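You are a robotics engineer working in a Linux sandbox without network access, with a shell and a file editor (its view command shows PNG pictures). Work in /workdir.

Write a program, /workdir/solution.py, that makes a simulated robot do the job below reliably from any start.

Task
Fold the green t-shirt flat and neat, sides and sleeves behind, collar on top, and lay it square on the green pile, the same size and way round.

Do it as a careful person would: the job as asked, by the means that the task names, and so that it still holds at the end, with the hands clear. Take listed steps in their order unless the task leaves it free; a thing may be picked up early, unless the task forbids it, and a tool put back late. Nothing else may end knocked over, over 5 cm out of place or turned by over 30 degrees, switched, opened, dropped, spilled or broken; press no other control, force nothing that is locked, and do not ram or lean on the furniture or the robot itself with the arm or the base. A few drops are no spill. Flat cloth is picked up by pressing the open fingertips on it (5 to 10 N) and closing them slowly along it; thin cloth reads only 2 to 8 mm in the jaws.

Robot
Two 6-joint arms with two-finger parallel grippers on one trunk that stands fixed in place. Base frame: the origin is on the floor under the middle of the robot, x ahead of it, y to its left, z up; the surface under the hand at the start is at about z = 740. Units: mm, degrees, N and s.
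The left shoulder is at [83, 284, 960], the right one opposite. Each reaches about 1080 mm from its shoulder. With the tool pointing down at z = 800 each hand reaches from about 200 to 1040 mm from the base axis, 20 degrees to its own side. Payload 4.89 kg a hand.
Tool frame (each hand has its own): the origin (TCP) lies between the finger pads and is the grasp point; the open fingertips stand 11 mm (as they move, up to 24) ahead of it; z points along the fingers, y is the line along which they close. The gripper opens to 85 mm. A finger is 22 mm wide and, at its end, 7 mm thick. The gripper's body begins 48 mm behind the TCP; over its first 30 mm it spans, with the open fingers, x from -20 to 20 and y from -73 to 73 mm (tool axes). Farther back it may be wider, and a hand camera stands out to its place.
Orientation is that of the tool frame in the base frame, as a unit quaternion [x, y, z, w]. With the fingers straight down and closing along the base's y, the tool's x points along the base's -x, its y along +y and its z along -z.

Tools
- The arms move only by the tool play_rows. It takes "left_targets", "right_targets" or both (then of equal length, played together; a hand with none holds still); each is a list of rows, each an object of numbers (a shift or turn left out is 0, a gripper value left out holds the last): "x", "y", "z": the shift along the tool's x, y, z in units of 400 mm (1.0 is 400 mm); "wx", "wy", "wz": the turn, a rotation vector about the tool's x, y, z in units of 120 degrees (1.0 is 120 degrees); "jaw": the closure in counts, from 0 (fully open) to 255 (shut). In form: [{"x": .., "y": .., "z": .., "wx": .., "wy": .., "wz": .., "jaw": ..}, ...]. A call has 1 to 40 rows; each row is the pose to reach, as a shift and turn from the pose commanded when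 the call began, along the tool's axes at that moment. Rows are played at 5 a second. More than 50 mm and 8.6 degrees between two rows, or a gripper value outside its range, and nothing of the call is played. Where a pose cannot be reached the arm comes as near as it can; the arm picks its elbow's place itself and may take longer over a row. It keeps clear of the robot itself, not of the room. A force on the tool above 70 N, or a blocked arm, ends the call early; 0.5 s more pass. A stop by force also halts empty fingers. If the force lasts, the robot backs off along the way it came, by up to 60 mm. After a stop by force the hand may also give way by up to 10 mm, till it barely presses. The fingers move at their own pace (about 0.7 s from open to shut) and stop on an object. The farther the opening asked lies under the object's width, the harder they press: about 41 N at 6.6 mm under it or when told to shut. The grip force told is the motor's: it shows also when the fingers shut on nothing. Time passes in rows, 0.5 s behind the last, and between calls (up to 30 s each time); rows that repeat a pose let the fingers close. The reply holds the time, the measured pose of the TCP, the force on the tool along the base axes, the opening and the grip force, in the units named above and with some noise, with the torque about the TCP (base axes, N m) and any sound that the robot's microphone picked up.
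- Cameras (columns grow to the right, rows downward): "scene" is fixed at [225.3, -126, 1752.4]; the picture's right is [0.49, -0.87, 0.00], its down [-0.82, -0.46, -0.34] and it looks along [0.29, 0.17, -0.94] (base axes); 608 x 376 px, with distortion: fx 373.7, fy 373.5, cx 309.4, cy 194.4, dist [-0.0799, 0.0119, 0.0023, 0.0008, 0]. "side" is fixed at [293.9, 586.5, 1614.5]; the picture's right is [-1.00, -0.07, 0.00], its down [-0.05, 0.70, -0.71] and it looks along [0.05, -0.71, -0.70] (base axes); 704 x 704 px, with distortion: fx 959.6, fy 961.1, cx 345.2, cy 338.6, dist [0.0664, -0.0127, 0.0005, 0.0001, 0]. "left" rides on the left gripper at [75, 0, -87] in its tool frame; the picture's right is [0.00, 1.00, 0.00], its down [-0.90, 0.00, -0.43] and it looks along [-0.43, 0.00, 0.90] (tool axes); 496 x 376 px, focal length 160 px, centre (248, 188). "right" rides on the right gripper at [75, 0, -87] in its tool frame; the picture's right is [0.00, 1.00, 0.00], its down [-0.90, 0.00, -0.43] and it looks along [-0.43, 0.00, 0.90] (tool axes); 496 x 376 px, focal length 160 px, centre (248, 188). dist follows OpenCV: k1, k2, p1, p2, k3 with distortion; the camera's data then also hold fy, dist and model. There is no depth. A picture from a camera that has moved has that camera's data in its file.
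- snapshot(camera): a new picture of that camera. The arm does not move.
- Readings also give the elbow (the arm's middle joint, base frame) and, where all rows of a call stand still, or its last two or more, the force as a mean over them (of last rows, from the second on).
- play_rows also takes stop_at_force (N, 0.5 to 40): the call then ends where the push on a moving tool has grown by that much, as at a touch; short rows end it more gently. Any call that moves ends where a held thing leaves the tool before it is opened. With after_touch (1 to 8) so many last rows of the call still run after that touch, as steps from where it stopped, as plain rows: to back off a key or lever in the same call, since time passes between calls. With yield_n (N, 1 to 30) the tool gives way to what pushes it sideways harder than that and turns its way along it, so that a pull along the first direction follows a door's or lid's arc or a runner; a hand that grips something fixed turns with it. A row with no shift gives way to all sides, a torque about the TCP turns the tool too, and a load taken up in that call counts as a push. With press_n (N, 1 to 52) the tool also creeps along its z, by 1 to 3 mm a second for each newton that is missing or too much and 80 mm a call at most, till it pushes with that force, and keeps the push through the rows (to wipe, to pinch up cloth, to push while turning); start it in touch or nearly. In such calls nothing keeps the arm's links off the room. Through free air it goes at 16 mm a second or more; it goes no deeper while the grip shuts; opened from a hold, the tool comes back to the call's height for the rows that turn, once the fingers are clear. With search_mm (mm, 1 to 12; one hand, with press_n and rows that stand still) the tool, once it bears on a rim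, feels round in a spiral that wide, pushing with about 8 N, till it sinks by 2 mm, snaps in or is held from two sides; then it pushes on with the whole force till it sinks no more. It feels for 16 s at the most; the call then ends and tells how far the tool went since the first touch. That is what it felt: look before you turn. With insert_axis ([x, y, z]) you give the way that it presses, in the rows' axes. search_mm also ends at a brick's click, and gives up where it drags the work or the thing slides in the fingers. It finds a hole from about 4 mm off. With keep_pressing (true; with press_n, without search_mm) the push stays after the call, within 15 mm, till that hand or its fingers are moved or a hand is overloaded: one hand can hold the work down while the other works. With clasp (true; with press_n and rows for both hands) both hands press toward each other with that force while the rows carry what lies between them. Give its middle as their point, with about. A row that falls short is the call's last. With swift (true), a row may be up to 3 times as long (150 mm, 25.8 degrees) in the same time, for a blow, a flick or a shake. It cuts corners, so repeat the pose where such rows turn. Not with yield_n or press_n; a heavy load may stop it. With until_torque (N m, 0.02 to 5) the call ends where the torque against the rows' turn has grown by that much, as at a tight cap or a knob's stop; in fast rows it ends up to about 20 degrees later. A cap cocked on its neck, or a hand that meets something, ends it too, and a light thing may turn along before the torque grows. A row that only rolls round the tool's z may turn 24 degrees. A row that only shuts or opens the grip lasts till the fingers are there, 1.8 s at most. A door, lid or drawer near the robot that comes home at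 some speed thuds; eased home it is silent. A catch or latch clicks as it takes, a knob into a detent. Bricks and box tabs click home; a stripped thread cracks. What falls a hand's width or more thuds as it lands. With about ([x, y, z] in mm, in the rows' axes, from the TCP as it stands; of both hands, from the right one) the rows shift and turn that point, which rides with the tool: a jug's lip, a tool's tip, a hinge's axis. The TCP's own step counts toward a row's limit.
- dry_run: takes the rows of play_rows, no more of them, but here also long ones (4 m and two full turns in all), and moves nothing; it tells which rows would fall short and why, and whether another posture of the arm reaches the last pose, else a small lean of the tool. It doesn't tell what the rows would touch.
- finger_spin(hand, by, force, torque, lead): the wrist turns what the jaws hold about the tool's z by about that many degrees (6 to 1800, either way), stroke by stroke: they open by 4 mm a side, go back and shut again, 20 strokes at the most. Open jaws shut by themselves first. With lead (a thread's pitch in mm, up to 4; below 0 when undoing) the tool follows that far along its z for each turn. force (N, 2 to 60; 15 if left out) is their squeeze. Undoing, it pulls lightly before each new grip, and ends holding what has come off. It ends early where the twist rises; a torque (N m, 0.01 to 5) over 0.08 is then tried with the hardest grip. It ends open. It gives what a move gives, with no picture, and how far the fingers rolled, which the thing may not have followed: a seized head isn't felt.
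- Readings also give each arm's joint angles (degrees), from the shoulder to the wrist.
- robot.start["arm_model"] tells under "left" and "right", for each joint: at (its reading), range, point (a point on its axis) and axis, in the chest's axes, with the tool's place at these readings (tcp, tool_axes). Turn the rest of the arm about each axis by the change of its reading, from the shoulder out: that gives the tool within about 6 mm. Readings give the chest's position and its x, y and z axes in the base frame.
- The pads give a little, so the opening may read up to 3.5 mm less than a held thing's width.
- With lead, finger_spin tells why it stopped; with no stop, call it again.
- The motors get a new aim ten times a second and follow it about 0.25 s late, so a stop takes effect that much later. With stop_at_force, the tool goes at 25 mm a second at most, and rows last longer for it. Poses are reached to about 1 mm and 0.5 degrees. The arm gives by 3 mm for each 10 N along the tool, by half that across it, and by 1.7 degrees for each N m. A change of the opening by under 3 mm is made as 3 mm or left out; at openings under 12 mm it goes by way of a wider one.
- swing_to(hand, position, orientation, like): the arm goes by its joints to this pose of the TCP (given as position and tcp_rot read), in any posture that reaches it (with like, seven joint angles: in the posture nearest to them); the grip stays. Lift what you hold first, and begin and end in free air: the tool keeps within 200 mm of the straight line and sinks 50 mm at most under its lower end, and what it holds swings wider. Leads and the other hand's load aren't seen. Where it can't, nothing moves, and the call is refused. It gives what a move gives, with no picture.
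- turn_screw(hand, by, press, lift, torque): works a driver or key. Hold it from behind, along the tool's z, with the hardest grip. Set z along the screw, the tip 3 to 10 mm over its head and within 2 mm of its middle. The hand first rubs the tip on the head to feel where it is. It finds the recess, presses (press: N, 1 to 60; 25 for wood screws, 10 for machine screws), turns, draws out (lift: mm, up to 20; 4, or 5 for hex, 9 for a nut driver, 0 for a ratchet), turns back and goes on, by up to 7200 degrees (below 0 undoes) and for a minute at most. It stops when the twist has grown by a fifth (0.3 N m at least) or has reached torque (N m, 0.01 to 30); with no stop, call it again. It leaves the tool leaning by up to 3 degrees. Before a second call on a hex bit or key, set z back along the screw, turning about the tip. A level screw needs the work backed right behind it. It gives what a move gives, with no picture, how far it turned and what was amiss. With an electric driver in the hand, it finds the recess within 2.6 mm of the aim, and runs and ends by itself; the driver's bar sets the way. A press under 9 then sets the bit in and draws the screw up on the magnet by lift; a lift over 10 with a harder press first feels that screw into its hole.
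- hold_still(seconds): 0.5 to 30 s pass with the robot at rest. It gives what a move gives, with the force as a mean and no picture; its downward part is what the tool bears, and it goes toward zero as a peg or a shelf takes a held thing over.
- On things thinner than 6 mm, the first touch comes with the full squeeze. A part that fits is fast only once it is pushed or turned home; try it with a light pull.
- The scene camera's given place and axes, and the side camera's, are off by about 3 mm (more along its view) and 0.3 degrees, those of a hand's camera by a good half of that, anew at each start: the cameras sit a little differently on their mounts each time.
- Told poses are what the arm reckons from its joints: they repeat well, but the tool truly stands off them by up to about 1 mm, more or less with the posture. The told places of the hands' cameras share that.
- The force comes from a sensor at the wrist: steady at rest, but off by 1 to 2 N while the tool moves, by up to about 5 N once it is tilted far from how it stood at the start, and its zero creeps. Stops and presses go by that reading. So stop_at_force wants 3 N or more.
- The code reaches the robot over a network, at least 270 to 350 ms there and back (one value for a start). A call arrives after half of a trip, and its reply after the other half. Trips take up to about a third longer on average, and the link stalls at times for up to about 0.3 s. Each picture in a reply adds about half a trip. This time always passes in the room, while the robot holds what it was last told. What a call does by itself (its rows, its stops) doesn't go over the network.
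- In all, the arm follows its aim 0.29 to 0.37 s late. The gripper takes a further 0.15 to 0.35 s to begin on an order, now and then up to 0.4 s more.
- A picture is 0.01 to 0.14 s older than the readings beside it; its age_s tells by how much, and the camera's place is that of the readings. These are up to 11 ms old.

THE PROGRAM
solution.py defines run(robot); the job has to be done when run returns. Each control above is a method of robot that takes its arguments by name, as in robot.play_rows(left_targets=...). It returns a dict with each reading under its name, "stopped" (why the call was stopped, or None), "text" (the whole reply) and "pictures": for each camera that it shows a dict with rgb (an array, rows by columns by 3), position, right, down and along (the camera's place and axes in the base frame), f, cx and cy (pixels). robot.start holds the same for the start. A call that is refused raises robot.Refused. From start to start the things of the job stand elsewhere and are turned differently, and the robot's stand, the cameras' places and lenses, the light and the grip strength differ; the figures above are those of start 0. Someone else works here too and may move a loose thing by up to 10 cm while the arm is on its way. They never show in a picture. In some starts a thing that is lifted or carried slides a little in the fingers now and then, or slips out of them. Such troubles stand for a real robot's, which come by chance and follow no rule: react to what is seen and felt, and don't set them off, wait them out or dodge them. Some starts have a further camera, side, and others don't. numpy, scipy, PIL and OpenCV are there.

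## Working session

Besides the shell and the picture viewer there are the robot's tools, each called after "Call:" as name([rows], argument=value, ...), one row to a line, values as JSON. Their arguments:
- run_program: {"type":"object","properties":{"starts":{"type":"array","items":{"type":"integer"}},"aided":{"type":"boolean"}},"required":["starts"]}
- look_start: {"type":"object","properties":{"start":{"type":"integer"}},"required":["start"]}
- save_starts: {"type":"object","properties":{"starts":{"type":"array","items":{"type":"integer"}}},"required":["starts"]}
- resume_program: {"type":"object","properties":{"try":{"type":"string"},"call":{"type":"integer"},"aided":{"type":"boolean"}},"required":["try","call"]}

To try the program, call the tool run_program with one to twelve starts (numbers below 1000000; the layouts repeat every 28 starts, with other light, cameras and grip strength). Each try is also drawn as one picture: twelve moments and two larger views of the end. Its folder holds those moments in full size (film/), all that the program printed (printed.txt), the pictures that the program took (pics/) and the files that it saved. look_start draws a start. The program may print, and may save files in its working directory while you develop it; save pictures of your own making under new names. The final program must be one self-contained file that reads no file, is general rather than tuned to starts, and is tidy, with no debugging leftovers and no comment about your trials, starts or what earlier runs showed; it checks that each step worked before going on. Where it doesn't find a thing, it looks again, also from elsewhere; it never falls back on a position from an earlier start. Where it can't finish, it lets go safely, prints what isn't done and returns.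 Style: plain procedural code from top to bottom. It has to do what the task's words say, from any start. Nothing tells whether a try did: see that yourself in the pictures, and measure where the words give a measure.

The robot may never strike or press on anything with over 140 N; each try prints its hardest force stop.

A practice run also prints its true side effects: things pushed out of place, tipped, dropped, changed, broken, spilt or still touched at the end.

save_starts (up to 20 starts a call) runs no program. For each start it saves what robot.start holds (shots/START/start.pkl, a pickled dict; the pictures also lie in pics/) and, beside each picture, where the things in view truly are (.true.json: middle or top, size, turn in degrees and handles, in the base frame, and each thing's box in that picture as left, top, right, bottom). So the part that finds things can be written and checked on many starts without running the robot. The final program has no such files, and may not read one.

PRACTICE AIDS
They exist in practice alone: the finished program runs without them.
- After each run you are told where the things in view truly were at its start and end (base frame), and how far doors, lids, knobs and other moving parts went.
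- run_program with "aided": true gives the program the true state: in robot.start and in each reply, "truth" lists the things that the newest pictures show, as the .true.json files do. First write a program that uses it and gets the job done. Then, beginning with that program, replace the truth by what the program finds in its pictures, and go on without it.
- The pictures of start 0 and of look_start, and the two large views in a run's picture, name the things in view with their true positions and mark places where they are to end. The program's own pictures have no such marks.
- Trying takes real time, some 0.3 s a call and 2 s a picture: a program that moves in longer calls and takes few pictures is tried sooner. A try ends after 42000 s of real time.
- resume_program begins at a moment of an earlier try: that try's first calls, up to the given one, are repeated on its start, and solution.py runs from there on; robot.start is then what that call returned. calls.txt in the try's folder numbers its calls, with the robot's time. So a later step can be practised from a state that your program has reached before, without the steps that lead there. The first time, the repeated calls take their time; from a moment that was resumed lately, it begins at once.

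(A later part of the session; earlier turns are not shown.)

```bash
cd /workdir; sed -n 305,620p core.py
```

```text
        return np.stack([np.interp(t, times, c) for c in points.T], -1), turns(t)

    times = np.unique(np.round(np.concatenate([k[0] for k in keys.values()]), 9))
    rows = np.full(len(times) - 1, 1e-3)
    for hand in ways:
        p, rot = sample(hand, times)
        turned = np.degrees((rot[:-1].inv() * rot[1:]).magnitude())
        rows = np.max([rows, norm(np.diff(p, axis=0)) / step, turned / (8.2 * max(step / 48, 1))], 0)
    rows = np.r_[0, np.cumsum(rows)]
    for count in itertools.count(1):
        ramp = np.arange(1, count + 1)
        speed = np.minimum(1, np.minimum(ramp, ramp[::-1]) / 2.5)
        if speed.sum() >= rows[-1]:
            break
    times = np.interp(np.cumsum(speed) / speed.sum() * rows[-1], rows, times)
    return {hand: list(zip(*sample(hand, times))) for hand in ways}


def move(ways, step=48, opening=None, **options):
    tracks = paced(ways, step)
    if step > 50:
        tracks = {hand: track + track[-1:] for hand, track in tracks.items()}
        options["swift"] = True
    return play(tracks, opening, **options)


def travel(goals, opening=None):
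    """Bring empty hands to poses, high over the cloth, and one after the other where they would meet."""
    def high(hand, pose):
        return raised(hand, pose, max(0, TABLE + 170 - pose[0][2]))

    over, rest = {hand: high(hand, goals[hand]) for hand in goals}, {hand: rest_pose(hand) for hand in goals}
    for attempt in range(3):
        least = min(-10, clearance({hand: [state["pose"][hand]] for hand in HANDS})[1] - 5)
        stay = {hand: high(hand, state["pose"][hand]) for hand in goals}
        routes = [[]] + [[wait | {lead: over[lead]}] for wait in (stay, rest) for lead in goals] if attempt == 0 else []
        routes += [[rest]] + [[stay | {first: rest[first]}, rest, rest | {lead: over[lead]}] for first in goals for lead in goals]
        best = None
        for route in routes:
            ways = {hand: [poses[hand] for poses in [stay, *route, over, goals]] for hand in goals}
            tracks = {hand: [state["pose"][hand]] for hand in HANDS} | paced(ways, 60)
            room, between = clearance({hand: track[2:] or track[-1:] for hand, track in tracks.items()})
            score = min(room, between, 12)
            if between > least and (best is None or score > best[0] + 3):
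                best = score, ways
            if score == 12:
                break
        if best and move(best[1], 80 if attempt == 0 else 40, opening):
            return True
    return False


def let_go(hands=HANDS):
    play({hand: [state["pose"][hand]] for hand in hands}, 30)


def set_down():
    """Let go of what the hands still hold. What they hold high up is first lowered onto the table, away from the pile."""
    close = norm(fingertips("left") - fingertips("right")) < 450
    hands = [hand for hand in HANDS if holds(hand) or close]
    if any(holds(hand) and fingertips(hand)[2] > TABLE + 120 for hand in hands):
        tips = np.array([fingertips(hand) for hand in hands])
        aside = at(work_place() + xy(-50, 170) - tips[:, :2].mean(0), 0)
        for shift in (aside, min(0, TABLE + 110 - tips[:, 2].min()) * UP):
            move({hand: [raised(hand, shifted(state["pose"][hand], shift), 0)] for hand in hands})
    let_go()


def bite():
    """How much deeper than 14 mm a pinch takes the cloth: more after a miss."""
    return 7 + 7 * min(state["misses"], 2)


def pinch(poses, view=None, inward=None, opening=45, force=7):
    """Press the open fingertips on the cloth and shut them, at the first pose of each hand.

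    Given the way into the cloth, only the outer fingers move: they push its edge against the inner ones.
    Where the cloth no longer seems to lie as in the view, this is put off once, for a new look.
    """
    starts, sweeps = {}, {}
    for hand, way in poses.items():
        across = way[0][0][1].apply([0, 1, 0])
        sweeps[hand] = across * (0 if inward is None else np.sign(across[:2] @ inward) * (opening / 2 - 1.5))
        starts[hand] = shifted(way[0][0], -sweeps[hand])
    if not travel({hand: raised(hand, starts[hand], 55) for hand in poses}, opening):
        return False
    state["doubt"] = view is not None and not state["doubt"] and not still_there(view, next(iter(poses)))
    if state["doubt"]:
        return False
    move({hand: [starts[hand]] for hand in poses}, 25, stop_at_force=20)
    if inward is None:
        play({hand: [state["pose"][hand]] for hand in poses}, 0, press_n=force)
    else:
        shut = np.array([0.25, 0.5, 0.75, 1, 1, 1, 1])
        play({hand: [shifted(state["pose"][hand], sweeps[hand] * t) for t in np.r_[0, shut[:-1]]] for hand in poses},
             opening * (1 - shut), press_n=force)
    held = all(map(holds, poses))
    state["misses"] = 0 if held else state["misses"] + 1
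    if not held:
        let_go(poses)
    return held


def carry(poses, start=1, end=None, step=48):
    """Move hands that hold cloth through their poses. Returns whether they got there and still hold it."""
    ways = {hand: sum(way[start:end], []) for hand, way in poses.items()}
    for pace in (step, 20):
        if move(ways, pace):
            break
        off = sum(norm([q[0] for q in way] - state["pose"][hand][0]) for hand, way in ways.items())
        ways = {hand: way[min(np.argmin(off) + 1, len(way) - 1):] for hand, way in ways.items()}
    return all(holds(hand) and norm(state["pose"][hand][0] - way[-1][0]) < 45 for hand, way in ways.items())


def lay_down(poses, start, step):
    """Carry the cloth on, and open the fingers on the way to the last poses, so that they smooth down what they held."""
    if not carry(poses, start, -1, step):
        set_down()
        return False
    tracks = paced({hand: way[-1] for hand, way in poses.items()}, 13)
    play({hand: [state["pose"][hand]] + track for hand, track in tracks.items()}, 30)
    return True


# ---------------------------------------------------------------- seeing

PIXEL = 2.0
GRID = np.stack(np.meshgrid(1400 - PIXEL * np.arange(660), 950 - PIXEL * np.arange(1000), indexing="ij"), -1).astype(np.float32)


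def to_pixels(points):
    return (GRID[0, 0] - points)[..., ::-1] / PIXEL


def project(picture, points):
    """Columns and rows at which the picture shows the points."""
    d = points - np.asarray(picture["position"], np.float32)
    x, y, z = [d @ np.asarray(picture[axis], np.float32) for axis in ("right", "down", "along")]
    x, y = x / np.maximum(z, 1e-3), y / np.maximum(z, 1e-3)
    if "dist" in picture:
        k1, k2, p1, p2, k3 = map(float, picture["dist"])
        r2 = np.minimum(x * x + y * y, 2)
        k = 1 + r2 * (k1 + r2 * (k2 + r2 * k3))
        x, y = x * k + 2 * p1 * x * y + p2 * (r2 + 2 * x * x), y * k + p1 * (r2 + 2 * y * y) + 2 * p2 * x * y
    return picture["cx"] + picture["f"] * x, picture["cy"] + picture.get("fy", picture["f"]) * y


def look(hand, picture=None):
    """A picture from the hand's camera, cut off above the fingers. Notes where the camera sits on the hand."""
    picture = dict(picture or state["robot"].snapshot(camera=hand)["pictures"][hand], name=hand)
    p, rot = measured(hand)
    rows = int(project(picture, p + rot.apply([14, 0, 27]))[1])
    picture["whole"], picture["rgb"] = picture["rgb"], picture["rgb"][:rows]
    middle = np.tan(np.arctan((np.array([0, rows]) - picture["cy"]) / picture["f"]).mean())
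    ray = unit(picture["along"] + middle * np.array(picture["down"]))
    state["camera"][hand] = rot.inv().apply(picture["position"] - p), rot.inv().apply(ray)
    return picture


def sample(picture, points):
    """The picture's colours at a grid of points, and where it shows them."""
    cols, rows = [np.clip(c, -9, 9999).astype(np.float32) for c in project(picture, points)]
    height, width = picture["rgb"].shape[:2]
    seen = (cols > 1) & (cols < width - 2) & (rows > 1) & (rows < height - 2)
    return cv2.remap(picture["rgb"].astype(np.float32), cols, rows, cv2.INTER_CUBIC), seen


def woodlike(image):
    r, g, b = np.moveaxis(image, -1, 0)
    return (r > 0.97 * g) & (r > 1.3 * b) & (g > 1.1 * b) & (r > 45)


def on_table(margin=6):
    t, x, y = state["table"], GRID[..., 0], GRID[..., 1]
    return (x > t["near"] + margin) & (x < t["far"] - margin) & (y < t["left"] - margin) & (y > t["right"] + margin)


def overhead(pictures, z=TABLE + 4):
    """The pictures drawn onto the level plane at height z, with masks of what they show there."""
    points = np.dstack([GRID, np.full(GRID.shape[:2], z, np.float32)])
    image, best = np.zeros_like(points), np.full(GRID.shape[:2], np.inf)
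    for picture in pictures:
        colours, seen = sample(picture, points)
        wood = colours[seen & on_table() & woodlike(colours)]
        if len(wood) > 5000:
            state["balance"][picture["name"]] = WOOD / np.median(wood, 0)
        d = points - np.asarray(picture["position"], np.float32)
        cost = norm(d) / picture["f"] + 3 * norm(d[..., :2]) / abs(d[..., 2])
        take = seen & (cost < best)
        image[take], best[take] = colours[take] * state["balance"].get(picture["name"], 1), cost[take]
    r, g, b = np.moveaxis(cv2.GaussianBlur(image, (0, 0), 0.7), -1, 0)
    green = (r < 0.97 * g) & (g > 1.15 * b) & (g > 20)
    flame = (r > 2.6 * b) & (r > 1.2 * g) & (r > 110)
    white = (b > 0.8 * r) & (b > 140) & on_table()
    cloth = cv2.morphologyEx((green | flame | white).astype(np.uint8), cv2.MORPH_CLOSE, disc(5)) > 0
    return dict(image=image, seen=np.isfinite(best), green=green, flame=flame, white=white, wood=woodlike(image), z=z,
                cloth=binary_fill_holes(cloth & on_table(-8)), eyes=[np.array(p["position"]) for p in pictures])


def disc(radius):
    size = 2 * round(radius / PIXEL) + 1
    return cv2.getStructuringElement(cv2.MORPH_ELLIPSE, (size, size))


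def blobs(mask, radius=3, least=4000):
    """The parts of a mask that a disc fits into, the largest first."""
    mask = cv2.morphologyEx(mask.astype(np.uint8), cv2.MORPH_OPEN, disc(radius))
    _, labels, stats, _ = cv2.connectedComponentsWithStats(mask, connectivity=4)
    return [labels == i for i in np.argsort(-stats[:, 4]) if i and stats[i, 4] * PIXEL ** 2 > least]


def outline(mask):
    """Points every 2 mm round a blob, with the blob on their left."""
    contour = max(cv2.findContours(mask.astype(np.uint8), cv2.RETR_EXTERNAL, cv2.CHAIN_APPROX_NONE)[0], key=len)[:, 0]
    points = gaussian_filter1d(GRID[contour[:, 1], contour[:, 0]].astype(float), 1.5, axis=0, mode="wrap")
    if cv2.contourArea(points.astype(np.float32), oriented=True) < 0:
        points = points[::-1]
    run = np.r_[0, np.cumsum(norm(np.diff(points, axis=0)))]
    points = np.stack([np.interp(np.arange(0, run[-1], 2), run, c) for c in points.T], -1)
    ahead = unit(np.roll(points, -2, 0) - np.roll(points, 2, 0))
    return points + ahead[:, ::-1] * [1, -1] * PIXEL / 2


def survey(centre, height, z):
    """Look down on the table round the centre with both hands."""
    travel({hand: viewpoint(hand, at(centre + xy(0, SIDE[hand] * 0.45 * height), z), height, 90 * SIDE[hand]) for hand in HANDS})
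    return overhead([look(hand) for hand in HANDS], z)


def still_there(view, hand):
    """Whether the cloth under the hand lies as it did in the view."""
    picture = look(hand)
    now = overhead([dict(picture, rgb=picture["whole"])], view["z"])
    near = (norm(GRID - fingertips(hand)[:2]) < 70) & now["seen"] & view["seen"]
    gone = now["wood"] & ~now["cloth"] & (cv2.erode(view["cloth"].astype(np.uint8), disc(14)) > 0)
    come = now["green"] & (cv2.dilate(view["cloth"].astype(np.uint8), disc(35)) == 0)
    return (near & (gone | come)).sum() * PIXEL ** 2 < 500


def scan(x, lengthwise):
    """Look over the table from high up, along its length or across it."""
    travel({hand: viewpoint(hand, at((x, 280 * SIDE[hand]), TABLE), 620, 0 if lengthwise else 90 * SIDE[hand]) for hand in HANDS})
    return [look(hand) for hand in HANDS]


def table_extent(pictures, axis, band):
    """From where to where the table reaches along an axis, judged within a band of the other one. Else None."""
    view = overhead(pictures, TABLE)
    counted = view["seen"] & (GRID[..., 1 - axis] > band[0]) & (GRID[..., 1 - axis] < band[1])
    share = ((view["green"] | view["wood"]) & counted).sum(1 - axis) / (counted.sum(1 - axis) + 1)
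    labels, count = label(share > 0.7)
    if count == 0:
        return None
    along = (GRID[:, 0, 0], GRID[0, :, 1])[axis][labels == 1 + np.argmax(np.bincount(labels)[1:])]
    return float(along.min()), float(along.max())


def find_table(x):
    """Note where the table's edges are, with a first look at that distance. Returns a view of the table, or None."""
    table = state["table"] = dict(near=100, far=1400, left=950, right=-1050)
    pictures = scan(x, False)
    depth = table_extent(pictures, 0, (-350, 350))
    if depth is None:
        return None
    table["near"], table["far"] = depth
    pictures += scan(np.mean(depth) - 40, True)
    length = table_extent(pictures, 1, depth)
    if length is None:
        return None
    table["right"], table["left"] = length
    return overhead(pictures, TABLE + 20)


def facing(points, direction):
    """The way that the side of an outline faces, which faces in about that direction."""
    for _ in range(3):
        out, along = in_frame(points, (points.min(0) + points.max(0)) / 2, direction)
        side = (out > 0) & (abs(along) < 0.65 * abs(along).max())
        direction = toward(bearing(direction) - np.degrees(np.arctan(np.polyfit(along[side], out[side], 1)[0])))
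    return direction


def rectangle(points, ahead):
    """The rectangle that an outline follows, turned as nearly as possible toward ahead."""
    ahead = left_of(unit(facing(points, -left_of(ahead)) - facing(points, left_of(ahead))))
    centre, distances = (points.min(0) + points.max(0)) / 2, []
    for direction in (ahead, left_of(ahead), -ahead, -left_of(ahead)):
        out, along = in_frame(points, centre, direction)
        distances.append(np.median(out[(out > 0) & (abs(along) < 0.6 * abs(along).max())]))
    front, left, back, right = distances
    centre = centre + ahead * (front - back) / 2 + left_of(ahead) * (left - right) / 2
    return dict(centre=centre, ahead=ahead, length=front + back, width=left + right)


def logo(view, mask):
    """The middle of the flame within a mask and the direction in which it points, or None."""
    flames = blobs(view["flame"] & mask, 2, 400)
    if not flames:
        return None
    flame = GRID[flames[0]].mean(0)
    bars = blobs(view["white"] & mask & (norm(GRID - flame) < 75), 3, 300)
    return (flame, unit(flame - GRID[bars[0]].mean(0))) if bars else None


def spot_pile(view):
    """The middle of the squarest piece of cloth that shows a logo, or None."""
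    best = None
    for part in blobs(view["cloth"], 30, 25000):
        points = outline(part)
        centre, size, _ = cv2.minAreaRect(points.astype(np.float32))
        fill = area(points) / (size[0] * size[1])
        if fill > 0.82 and (view["flame"] & part).any() and (best is None or fill > best[0]):
            best = fill, np.array(centre)
```

```bash
cd /workdir; sed -n 620,935p core.py; cat dev.py; cat variants.py; cat vw.py; cat e4.py
```

```text
def top_height(pictures, centre):
    """The height at which two pictures agree on the print round the centre."""
    patch = np.stack(np.meshgrid(np.arange(-60, 61, 2), np.arange(-60, 61, 2)), -1) + centre
    heights, scores = np.arange(TABLE, TABLE + 150), []
    for z in heights:
        points = np.dstack([patch, np.full(patch.shape[:2], z)])
        a, b = [sample(picture, points)[0][..., 0].ravel() for picture in pictures]
        scores.append(np.corrcoef(a, b)[0, 1])
    return heights[np.nanargmax(scores)]


def look_at_pile(centre):
    """Two pictures from the right hand, the second from straight above the centre."""
    pictures = []
    for shift in (xy(0, 170), xy(0, 0)):
        travel({"left": rest_pose("left"), "right": viewpoint("right", at(centre + shift, TABLE + 40), 350, 0)})
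        pictures.append(look("right"))
    return pictures


def measure_pile(centre):
    """Look at the pile from close by. Returns its rectangle, with ahead toward the collar, or None."""
    for _ in range(3):
        pictures = look_at_pile(centre)
        view = overhead(pictures[1:], TABLE + 40)
        parts = [part for part in blobs(view["cloth"], 20, 25000) if logo(view, part)]
        if not parts:
            return None
        part = min(parts, key=lambda part: norm(GRID[part].mean(0) - centre))
        seen_at, flame = GRID[part].mean(0).astype(float), logo(view, part)[0]
        if norm(seen_at - centre) < 35:
            top = top_height(pictures, flame)
            view = overhead(pictures[1:], top - 10)
            part = min(blobs(view["cloth"], 20, 25000), key=lambda part: norm(GRID[part].mean(0) - centre))
            mark = logo(view, part)
            return mark and dict(rectangle(outline(part), mark[1]), top=top + 4, flame=mark[0])
        centre = seen_at
    return None


def find_pile():
    """Note where the table and the pile are. Returns a view of the table, or None."""
    for x in (560, 760, 400):
        view = find_table(x)
        centre = view and spot_pile(view)
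        state["pile"] = None if centre is None else measure_pile(centre)
        if state["pile"]:
            return view
    return None


def follow_pile():
    """Measure the pile anew, as it may have been moved. A measure that the shirt spoils is passed over."""
    pile = measure_pile(state["pile"]["centre"])
    if pile and all(abs(pile[key] - state["pile"][key]) < 10 for key in ("length", "width", "top")):
        state["pile"] = pile


def pile_corners(margin=0):
    pile = state["pile"]
    ahead, left = pile["ahead"] * (pile["length"] / 2 + margin), left_of(pile["ahead"]) * (pile["width"] / 2 + margin)
    return pile["centre"] + np.array([ahead + left, ahead - left, -ahead - left, -ahead + left])


def pile_shadow(view):
    """The part of a view that the pile fills."""
    foot, mask = pile_corners(16), np.zeros(GRID.shape[:2], np.uint8)
    eye = min(view["eyes"], key=lambda eye: norm(eye[:2] - state["pile"]["centre"]))
    top = eye[:2] + (foot - eye[:2]) * (eye[2] - view["z"]) / (eye[2] - state["pile"]["top"])
    cv2.fillConvexPoly(mask, cv2.convexHull(to_pixels(np.r_[foot, top]).astype(np.int32)), 1)
    return mask > 0


def shirt_in(view):
    """The mask of the shirt in a view, or None."""
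    parts = blobs(view["cloth"] & ~pile_shadow(view))
    return parts[0] if parts else None


def find_shirt(centre, height=420, z=TABLE + 4):
    """Look for the shirt round the centre, then all over the table. Returns a view with its mask and outline, or None."""
    middle = (state["table"]["near"] + state["table"]["far"]) / 2 - 40
    found = None
    for _ in range(3):
        view = survey(centre, height, z)
        mask = shirt_in(view)
        if mask is None:
            mask = shirt_in(overhead(scan(middle, False) + scan(middle, True)))
            if mask is None:
                break
        else:
            found = dict(view, shirt=mask, outline=outline(mask))
            if view["seen"][cv2.dilate(mask.astype(np.uint8), disc(8)) > 0].all():
                break
        centre, height = GRID[mask].mean(0).astype(float), 420
    return found


def area(points):
    return cv2.contourArea(points.astype(np.float32))


def lies_open(points):
    return area(points) > 0.76 * HEM * LENGTH


def tip_grip(points, i):
    """Where to pinch the tip at point i of an outline, and the direction into the cloth."""
    inward = unit(points[np.arange(i - 22, i + 23) % len(points)].mean(0) - points[i])
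    ahead = points[(i + 22) % len(points)] - points[i - 22]
    inward = unit(inward + unit(left_of(ahead)))
    return points[i] + (7 + bite()) * inward, bearing(inward)


def find_hem(points):
    """The hem's corners in an outline, in the order of the outline, or None."""
    before, after = points - np.roll(points, 25, 0), np.roll(points, -25, 0) - points
    bend = wrap(bearing(after) - bearing(before))
    corners = [i for i in np.flatnonzero(bend > 50) if bend[i] == bend[np.arange(i - 20, i + 21) % len(points)].max()]
    best, slack = None, 1.6 if lies_open(points) else 1
    for i, j in itertools.permutations(corners, 2):
        edge = points[np.arange(i, j if j > i else j + len(points)) % len(points)]
        along, width = unit(points[j] - points[i]), norm(points[j] - points[i])
        bulge = abs((edge - points[i]) @ left_of(along)).max()
        if not 0.75 * HEM < width < 1.1 * HEM or bulge > 25 * slack:
            continue
        sides = [points[(k + way * np.arange(20, 70)) % len(points)] - points[k] for k, way in ((i, -1), (j, 1))]
        slant = max(abs(wrap(bearing(side) - bearing(along) - 90)).max() for side in sides)
        flaw = slant + bulge + abs(width - HEM) / 5
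        if slant < 28 * slack and (best is None or flaw < best[0]):
            best = flaw, points[i], points[j]
    return best and best[1:]


def fit_body(points, origin, ahead, width=None):
    """Fit a frame (the hem's middle and the way to the collar) to an outline, with the shirt's measures. Else None.

    Given the spread shirt's width, the middle line is reckoned from a side that is still unfolded, if there is just one.
    """
    for _ in range(3):
        u, v = in_frame(points, origin, ahead)
        bands = [(u > 60) & (u < 220) & (v * way > 0) for way in (1, -1)] + [(u < 60) & (abs(v) < 70)]
        if not (0.9 * LENGTH < u.max() < 1.1 * LENGTH and all(band.any() for band in bands)):
            return None
        sides = [np.median(v[band]) for band in bands[:2]]
        collar = [points[np.argmax(np.where(abs(v * way - 60) < 45, u, 0))] for way in (1, -1)]
        middle = np.mean(sides)
        if width and abs(middle) > 20 and 0.62 * width < sides[0] - sides[1] < 0.87 * width:
            middle = sides[int(middle < 0)] - np.sign(middle) * width / 2
        waist = origin + ahead * 140 + left_of(ahead) * middle
        origin = origin + ahead * np.median(u[bands[2]])
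        ahead = unit(np.mean(collar, 0) - waist)
        origin = waist + ahead * ((origin - waist) @ ahead)
    if not 72 < norm(collar[0] - collar[1]) < 130:
        return None
    return dict(origin=origin, ahead=ahead, length=(np.mean(collar, 0) - origin) @ ahead, width=width or sides[0] - sides[1])


def side_profile(points, body, way):
    """How far one side of an outline lies from the middle line, at each of the STATIONS."""
    u, v = in_frame(points, body["origin"], body["ahead"])
    return np.array([(way * v)[abs(u - station) < 25].max(initial=0) for station in STATIONS])


def measure_body(points):
    """The frame of a shirt that lies spread flat, or None."""
    hem = find_hem(points)
    body = hem and fit_body(points, (hem[0] + hem[1]) / 2, left_of(unit(hem[1] - hem[0])))
    if not body or body["width"] < 0.92 * HEM or body["length"] < 0.96 * LENGTH:
        return None
    sides = np.array([side_profile(points, body, way) for way in (1, -1)]) - body["width"] / 2
    square = abs((hem[1] - hem[0]) @ body["ahead"]) < 45 and abs(sides[:, :4]).max() < 24
    u, v = in_frame(points, body["origin"], body["ahead"])
    shoulders = v[u > 0.85 * body["length"]]       # these are narrow where a sleeve is tucked under
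    return body if square and min(shoulders.max(), -shoulders.min()) > 0.44 * HEM else None


def measure_packet(points, ahead):
    """The frame (the fold's middle and the way to the collar) of a shirt that is folded to fit the pile, or None."""
    ahead, pile = -facing(points, -ahead), state["pile"]
    u, v = in_frame(points, 0, ahead)
    fits = abs(np.ptp(u) - 10 - pile["length"]) < 22 and abs(np.ptp(v) + 18 - pile["width"]) < 25
    if not fits or area(points) < 0.8 * np.ptp(u) * np.ptp(v):
        return None
    across = v[u < u.min() + 50]
    return dict(origin=ahead * np.median(u[u < u.min() + 15]) + left_of(ahead) * (across.max() + across.min()) / 2,
                ahead=ahead, width=np.ptp(across))


def corner_grip(mask, direction, inset=14):
    """The point of a mask that lies farthest in a direction and that far inside."""
    inside = GRID[cv2.distanceTransform(mask.astype(np.uint8), cv2.DIST_L2, 5) * PIXEL >= inset + 1].astype(float)
    return inside[np.argmax(inside @ direction)]


# ---------------------------------------------------------------- spreading

def work_place():
    """Where the middle of the hem lies for folding: in reach of both arms, left of the pile. The collar points to the left."""
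    near = state["table"]["near"]
    x = max(np.clip(near + 300, 555, 700), near + np.clip(790 - near, 210, 240))
    reach = np.sqrt(max(1030 ** 2 - (x + 100) ** 2, 0))
    return xy(x, max(pile_corners()[:, 1].max() + 70, -180, 420 - reach))


def hang_and_lay(view, grips, closing, lift, lays, spans, holding=(), inward=None):
    """Lift two points of the shirt, pull the cloth between them taut, and lay it down.

    lift and each of lays are lists of (middle of the hands, height, direction from the right hand to the left); the first
    of lays that the arms can follow is taken. spans has the width when lifted and the one expected. Inward is given when
    the hands take an edge, not tips.
    """
    slant, best = 0 if inward is None else 90, None
    for lay in lays:
        ways = {}
        for hand in HANDS:
            offset = slant + 180 * round((closing[hand] - lift[0][2] - slant) / 180)
            ways[hand] = [(grips[hand], closing[hand])]
            for keys, span in zip((lift, lay), spans):
                ways[hand] += [(at(middle + SIDE[hand] * toward(line) * span / 2, z), line + offset) for middle, z, line in keys]
        poses, room = plan(ways, holding)
        if best is None or room > best[0]:
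            best = room, poses, lay
        if room > 12:
            break
    _, poses, lay = best
    if not (poses and pinch({hand: poses[hand] for hand in HANDS if hand not in holding}, view, inward)
            and carry(poses, 1, 1 + len(lift), 60)):
        set_down()
        return False
    outward = at(toward(lift[-1][2]), 0)
    move({hand: [shifted(state["pose"][hand], SIDE[hand] * outward * (spans[1] - spans[0] + 90) / 2)] for hand in HANDS}, 10, stop_at_force=3)
    more = (norm(fingertips("left") - fingertips("right")) - 12 - spans[1]) / 2
    poses = {hand: [[raised(hand, shifted(pose, SIDE[hand] * more * at(toward(key[2]), 0)), 0) for pose in leg]
                    for leg, key in zip(poses[hand][-len(lay):], lay)] for hand in HANDS}
    pause = 0 if inward is None else 2
    if not (all(map(holds, HANDS)) and (not pause or carry(poses, 0, pause, 44))):
        set_down()
        return False
    return lay_down(poses, pause, 44)


def lay_by_tips(grips, closing, holding=()):
    """Lay the shirt down from two tips, away from the robot. Returns the places of the tips, or None."""
    near = state["table"]["near"]
    y = min(work_place()[1] + 260, state["table"]["left"] - 280)
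    start = max(near + 15, 370)
    end = min(start + 460, 975)
    middle = (grips["left"] + grips["right"])[:2] / 2
    line = 90 + wrap(bearing(grips["left"] - grips["right"]) - 90)
    span = min(norm(grips["left"] - grips["right"]) + 40, 470)
    lift = [(xy(start + 60, y), TABLE + 450, 90)]
    if not holding:
        lift.insert(0, ((middle + lift[0][0]) / 2, TABLE + 300, (line + 90) / 2))
    lay = [(xy(start, y), TABLE + 440, 90), (xy(start + 110, y), TABLE + 340, 90),
           (xy(end - 8, y), TABLE + 22, 90), (xy(end, y), TABLE + 22, 90)]
    laid = hang_and_lay(None, grips, closing, lift, [lay], (span, 540), holding)
    return [fingertips(hand)[:2] for hand in HANDS] if laid else None


def draw_out(points):
    """Hang the shirt from a tip on its left, trail it over the table, and take the trailing tip with the other hand."""
    grip, inward = tip_grip(points, np.argmax(points @ toward(140 if lies_open(points) else 90)))
    inward = wrap(inward + 90) - 90
    x, y = max(state["table"]["near"] + 200, 520), max(work_place()[1], -200)
    poses, _ = plan({"left": [(at(grip, TABLE + 3), inward), (at(grip, TABLE + 300), inward), (at((x, y + 40), TABLE + 660), -90),
                              (at((x, y + 200), TABLE + 530), -90), (at((x, y + 440), TABLE + 300), -90)]})
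    travel({"right": rest_pose("right")})
    if not (pinch(poses) and carry(poses, 1, 3, 70) and carry(poses, 3)):
        set_down()
        return None
    travel({"right": viewpoint("right", at((x, y + 150), TABLE), 360, -90)})
    mask = shirt_in(overhead([look("right")]))
    if mask is None:
        set_down()
        return None
    points = outline(mask)
    grip, inward = tip_grip(points, np.argmax(np.where(points[:, 1] < points[:, 1].min() + 110, points @ [0.9, -1], -np.inf)))
    return lay_by_tips({"left": fingertips("left"), "right": at(grip, TABLE + 3)}, {"left": -90, "right": inward}, ["left"])


def lay_by_apex(points, ends):
    """The shirt lies doubled along the line between the ends: take the tip farthest from it, and the far end."""
    apex = np.argmax(abs((points - ends[0]) @ left_of(unit(ends[1] - ends[0]))))
    end = max(ends, key=lambda end: norm(end - points[apex]))
    far = np.argmax(np.where(norm(points - end) < 90, norm(points - points[apex]), 0))
    tips = dict(zip(HANDS, sorted((tip_grip(points, i) for i in (apex, far)), key=lambda tip: -tip[0][1])))
    return lay_by_tips({hand: at(tips[hand][0], TABLE + 3) for hand in HANDS}, {hand: tips[hand][1] for hand in HANDS})


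def face_up(view):
    return ((view["flame"] | view["white"]) & view["shirt"]).sum() * PIXEL ** 2 > 600


def lay_by_hem(view, hem):
    """Lift the shirt by the corners of its hem and lay it across the table at the work place, face down where the arms can."""
    along = unit(hem[1] - hem[0])
    inward = left_of(along)
    corners = [corner_grip(view["shirt"] & (norm(GRID - corner) < 90), way * along - inward) + bite() * inward
               for corner, way in zip(hem, (-1, 1))]
    turn_over = face_up(view) if abs(along[0]) > 0.9 else along[1] < 0
    right, left = corners[::-1] if turn_over else corners
    line = 90 + wrap(bearing(left - right) - 90)
    place = work_place()
    limit = min(state["table"]["left"] - 20, np.sqrt(1010 ** 2 - (place[0] - 195) ** 2) - 340)
    drag = np.clip(limit - place[1] - LENGTH, 15, 100)
    top = place + xy(0, LENGTH + drag)
    lift = [((left + right) / 2 + 60 * inward, TABLE + 200, line)]
    lays = [[((lift[0][0] + top) / 2, TABLE + LENGTH + 40, (line + skew) / 2), (top, TABLE + LENGTH + 10, skew),
             (top - xy(0, 110), TABLE + 400, skew), (top - xy(0, 310), TABLE + 250, skew / 2), (top - xy(0, 435), TABLE + 100, 0),
             (place + xy(0, 18 + drag / 3), TABLE + 25, 0), (place + xy(0, 18), TABLE + 12, 0), (place + xy(0, 3), TABLE + 12, 0)]
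            for skew in (0, 12, 24, 36)]
    return hang_and_lay(view, {"left": at(left, TABLE + 2), "right": at(right, TABLE + 2)}, dict.fromkeys(HANDS, bearing(inward)),
                        lift, lays, (norm(left - right), HEM - 20), inward=inward)


# ================================================================ dev hooks
import os as _os, sys as _sys, time as _time, pickle as _pickle, traceback as _tb
_run, _overhead, _plan = run, overhead, plan
_D = dict(n=0, v=0, t0=0, truth=None)
def _shirt():
    for t in _D['truth'] or []:
        if t['name'] == 'green t-shirt': return t
def _where():
    return '/'.join(f.name for f in _tb.extract_stack()[:-2] if f.name in globals() and f.name not in ('run', 'play', 'move', 'do_job', 'open_out', 'fold_and_stack') and not f.name.startswith('_'))
class _Log:
    def __init__(s, robot): s.robot = robot; s.start = robot.start; s.Refused = robot.Refused
    def __getattr__(s, name):
        def call(**kw):
            r = getattr(s.robot, name)(**kw); _D['n'] += 1
            if r.get('truth'): _D['truth'] = r['truth']
            if 'time' in r:
                P = [arm(h, np.array(r[h + '_position']), Rotation.from_quat(r[h + '_tcp_rot'])) for h in HANDS]
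                print(f"#{_D['n']} [{_time.time() - _D['t0']:.0f}s] {_where()} t={r['time']}", *[f"{h[0]} {r[h + '_position']} F{r[h + '_ft_force']} o{r[h + '_opening']}" for h in HANDS], 'gap %.0f' % gap(P[0][0], P[1][0])[0], flush=True)
                extra = [l for l in r['text'].split('\n') if l and not l.startswith(('left_', 'right_', 'time', 'chest', 'left joints', 'right joints'))]
                if extra: print('    !', extra, [r[h + '_tcp_rot'] for h in HANDS])
            return r
        return call
def overhead(pictures, z=TABLE + 4):
    view = _overhead(pictures, z); w = _where()
    if 'still_there' in w: return view
    _D['v'] += 1; name = 'v%02d' % _D['v']; t = _shirt()
    print('    view', name, 'after call', _D['n'], w, *(['truth', t['own_corners'], 'neck', t['neck'], 'open', t['lies_open'], 'top', t['top_z']] if t else []))
    _pickle.dump(([{k: v for k, v in p.items() if k != 'whole'} for p in pictures], z, _D['truth'], {k: state.get(k) for k in ('table', 'pile', 'balance')}, w), open(name + '.pkl', 'wb'))
    return view
def plan(ways, holding=()):
    poses, room = _plan(ways, holding)
    print('    plan room %.0f' % max(room, -999), *['\n      %s %s' % (h, [(int(arm(h, *q[-1])[1][0]), int(np.degrees(np.arccos(np.clip(-q[-1][1].apply(UP)[2], -1, 1)))), int(roll_of(h, q[-1]))) for q in w]) for h, w in (poses or {}).items()])
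    return poses, room
_carry = carry
def carry(poses, start=1, end=None, step=48):
    r = _carry(poses, start, end, step)
    if end == 4:
        state['robot'].snapshot(camera='scene'); t = _shirt(); print('    hang', t and (t['own_corners'], t['corners'], t['neck']))
    return r
_fold_and_stack, _inspect_pile = fold_and_stack, inspect_pile
def fold_and_stack(view, body):
    _D['cycle'] = _D.get('cycle', 0) + 1
    if _D['cycle'] > 1: VAR.update(VAR.get('second', {}))
    print('CYCLE', _D['cycle'], VAR)
    return _fold_and_stack(view, body)
def inspect_pile():
    there, neat = _inspect_pile(); print('    verdict', there, neat)
    return there, neat and not (VAR.get('redo') and _D['cycle'] == 1)
def run(robot):
    _sys.stdout = open('log.txt', 'w', buffering=1); _D['t0'] = _time.time(); _D['truth'] = robot.start.get('truth')
    np.set_printoptions(precision=2, suppress=True, legacy='1.25')
    k = int(_os.getcwd().split('start')[-1].split('_')[0]); exec(open('/workdir/variants.py').read(), dict(VAR=VAR, k=k)); print('VAR', VAR)
    print([t for t in _D['truth'] or [] if t['name'].startswith('folded')][:1])
    _run(_Log(robot))
L = [56, 57, 61, 63, 64, 67, 68, 69, 70, 72, 76, 79]
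i = L.index(k) if k in L else k
depths = [33, 41, 49]
VAR.update(steps=10, redo=True, waist=[17, 21][(i // 3) % 2], shoulder=[16, 19][(i // 3) % 2], depth=depths[i % 3], drag=[0, 15][i // 6 % 2], foldwipe=[16, 8][i % 2],
           second=dict(once=True, depth=depths[(i + 1) % 3], drag=[15, 0][i // 6 % 2]))
import sys, pickle, glob, re, cv2, numpy as np, core
from core import *
def load(f):
    pics,z,truth,st,where=pickle.load(open(f,'rb'))
    core.state.update(st); 
    if core.state.get('balance') is None: core.state['balance']={}
    return overhead(pics,z),truth,where,pics
def tile(f,half=330,size=330,centre=None):
    view,truth,where,pics=load(f)
    t=[x for x in truth or [] if x['name']=='green t-shirt']
    im=np.clip(view['image']*1.3,0,255).astype(np.uint8)[...,::-1].copy()
    c=centre
    if c is None:
        m=shirt_in(view) if state.get('pile') else None
        if where=='' or 'check' in where or m is None: c=state['pile']['centre'] if state.get('pile') else xy(700,0)
        else: c=(GRID[m].min(0)+GRID[m].max(0))/2
    k=size/(2*half/PIXEL)
    px=to_pixels(np.array(c,float))
    M=np.array([[k,0,size/2-k*px[0]],[0,k,size/2-k*px[1]]],np.float32)
    out=cv2.warpAffine(im,M,(size,size),flags=cv2.INTER_CUBIC)
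    def P(p): q=to_pixels(np.array(p[:2],float)); return tuple(int(v) for v in (M[:,:2]@q+M[:,2]))
    if t:
        for i,p in enumerate(t[0]['own_corners']): cv2.circle(out,P(p),3,(0,0,255) if i<2 else (255,0,255),-1); cv2.putText(out,str(i),P(p),0,.4,(255,255,255),1)
        cv2.circle(out,P(t[0]['neck']),3,(255,255,0),-1)
    if state.get('pile'): cv2.polylines(out,[np.array([P(p) for p in pile_corners()])],True,(0,255,255),1)
    cv2.putText(out,re.sub(r'runs/|start|.pkl','',f)+' '+where[-22:],(3,12),0,.38,(0,255,255),1)
    return out
if __name__=='__main__':
    out,cols,half,size=sys.argv[1],*map(int,sys.argv[2:5])
    fs=[]
    for a in sys.argv[5:]:
        if ':' in a:
            d,i,j=a.split(':'); L=sorted(glob.glob(f'runs/{d}/v*.pkl'))[int(i) if i else None:int(j) if j else None]; fs+=L+[None]*((-len(L))%cols if len(L)>1 else 0)
        else: fs+=sorted(glob.glob(a))
    ims=[tile(f,half,size) if f else np.zeros((size,size,3),np.uint8) for f in fs]
    ims+=[np.zeros((size,size,3),np.uint8)]*((-len(ims))%cols)
    cv2.imwrite(f'pics/{out}.png',np.vstack([np.hstack(ims[i:i+cols]) for i in range(0,len(ims),cols)]))
# pre-transfer packet and final pile pictures of a batch (every cycle), in their own frames
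import glob,pickle,sys,re,numpy as np
from vw import *
run=sys.argv[1]; ks=sys.argv[2:]
tiles=[]
S=1.25
def grid(c,a,half=160):
    M=np.array([a,left_of(a)]); r=np.arange(half,-half,-1/S)
    return np.stack(np.meshgrid(r,r,indexing='ij'),-1)@M+c
def tile(pics,c,a,z,txt,box=None):
    g=grid(c,a); pts=np.dstack([g,np.full(g.shape[:2],z)]).astype(np.float32); im=np.zeros(pts.shape,np.float32)
    for p in sorted(pics,key=lambda p:-norm(np.array(p['position'][:2])-c)):
        col,seen=sample(p,pts); col=col*state['balance'].get(p['name'],1); im[seen]=col[seen]
    im=np.clip(im*(150/np.percentile(im[...,1],60))*.8,0,255).astype(np.uint8)[...,::-1].copy()
    h=im.shape[0]//2
    if box: cv2.rectangle(im,(int(h-box[1]/2*S),int(h-box[0]/2*S)),(int(h+box[1]/2*S),int(h+box[0]/2*S)),(0,255,255))
    cv2.putText(im,txt,(4,14),0,.45,(255,255,255),1); return im
for k in ks:
  log=open(f'runs/{run}_start{k}/log.txt').read()
  for n,part in enumerate(log.split('\nCYCLE ')[1:]):
    var=eval(part.split('\n')[0][2:]); txt=' '.join(f'{kk[:2]}{v}' for kk,v in var.items() if kk not in('steps','once','second','redo'))
    W=[(f'runs/{run}_start{k}/{v}.pkl',w) for v,w in re.findall(r'view (v\d+) after call \d+ (\S+)',part)]
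    pk=[f for f,w in W if w.startswith('fold_hem')]; ins=[f for f,w in W if w.startswith('inspect')]
    row=[]; print(k,n+1,txt,end=' | ')
    if pk:
        view,truth,where,pics=load(pk[-1]); pts=outline(shirt_in(view)); r=rectangle(pts,xy(0,1)); a=-facing(pts,xy(0,-1))
        u,v=in_frame(pts,r['centre'],a); t=[x for x in truth or [] if x['name']=='green t-shirt']
        print('packet L %.0f W %.0f'%(r['length'],r['width']),'ptp %.0f %.0f'%(np.ptp(u),np.ptp(v)),'top',t and t[0]['top_z']-740,end=' | ')
        row.append(tile(pics,r['centre'],a,TABLE+14,f'{k}.{n+1} {txt}',(244,215)))
    else: row.append(np.zeros((400,400,3),np.uint8))
    pin=re.findall(r'carry_to_pile/pinch t=.*? o(\S+) r .*? o(\S+)',part); opens=pin and pin[-1]
    if ins:
        view,truth,where,pics=load(ins[-1])
        start=re.search(r"^(\[\{'name': 'folded.*)$",log,re.M)
        if start: start=eval(start.group(1))[0]; c=np.array(start['centre'][:2]); a=toward(start['yaw']+90)
        else: a=state['pile']['ahead']; c=state['pile']['centre']+3*a+3*left_of(a)
        M=np.array([a,left_of(a)]); s=[x for x in truth or [] if x['name']=='green t-shirt']
        L=lambda q:tuple(int(round(v)) for v in M@(np.array(q[:2])-c))
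        pts=outline(min(blobs(view['cloth'],3,25000),key=lambda p:norm(GRID[p].mean(0)-c))); u,v=in_frame(pts,c,a)
        verdict=re.findall(r'verdict (.*)',part)
        im=tile(pics[-1:],c,a,795,f'top {s[0]["top_z"]-781 if s else 0:.0f} o{opens} {verdict}',(244,215))
        print('u %d %d v %d %d'%(u.min(),u.max(),v.min(),v.max()),'W %d'%np.ptp(v),'o',opens,end=' ')
        for s in s:
            for q,col in [(x,(0,0,255)) for x in s['corners']]+[(x,(255,0,0)) for x in s['own_corners'][:2]]+[(s['neck'],(255,0,255))]:
                u,v=L(q); cv2.circle(im,(int(200-v*S),int(200-u*S)),3,col,-1)
            print('mid',L(s['centre']),'hem',[L(q) for q in s['own_corners'][:2]],'neck',L(s['neck']),'top',int(s['top_z']-781),end='')
        row.append(im)
    else: row.append(np.zeros((400,400,3),np.uint8))
    print(); tiles.append(np.hstack(row))
while len(tiles)%2: tiles.append(tiles[0]*0)
rows=[np.hstack(tiles[i:i+2]) for i in range(0,len(tiles),2)]
for n in range(0,len(rows),3): cv2.imwrite(f'pics/e4_{n//3}.png',np.vstack(rows[n:n+3]))
```

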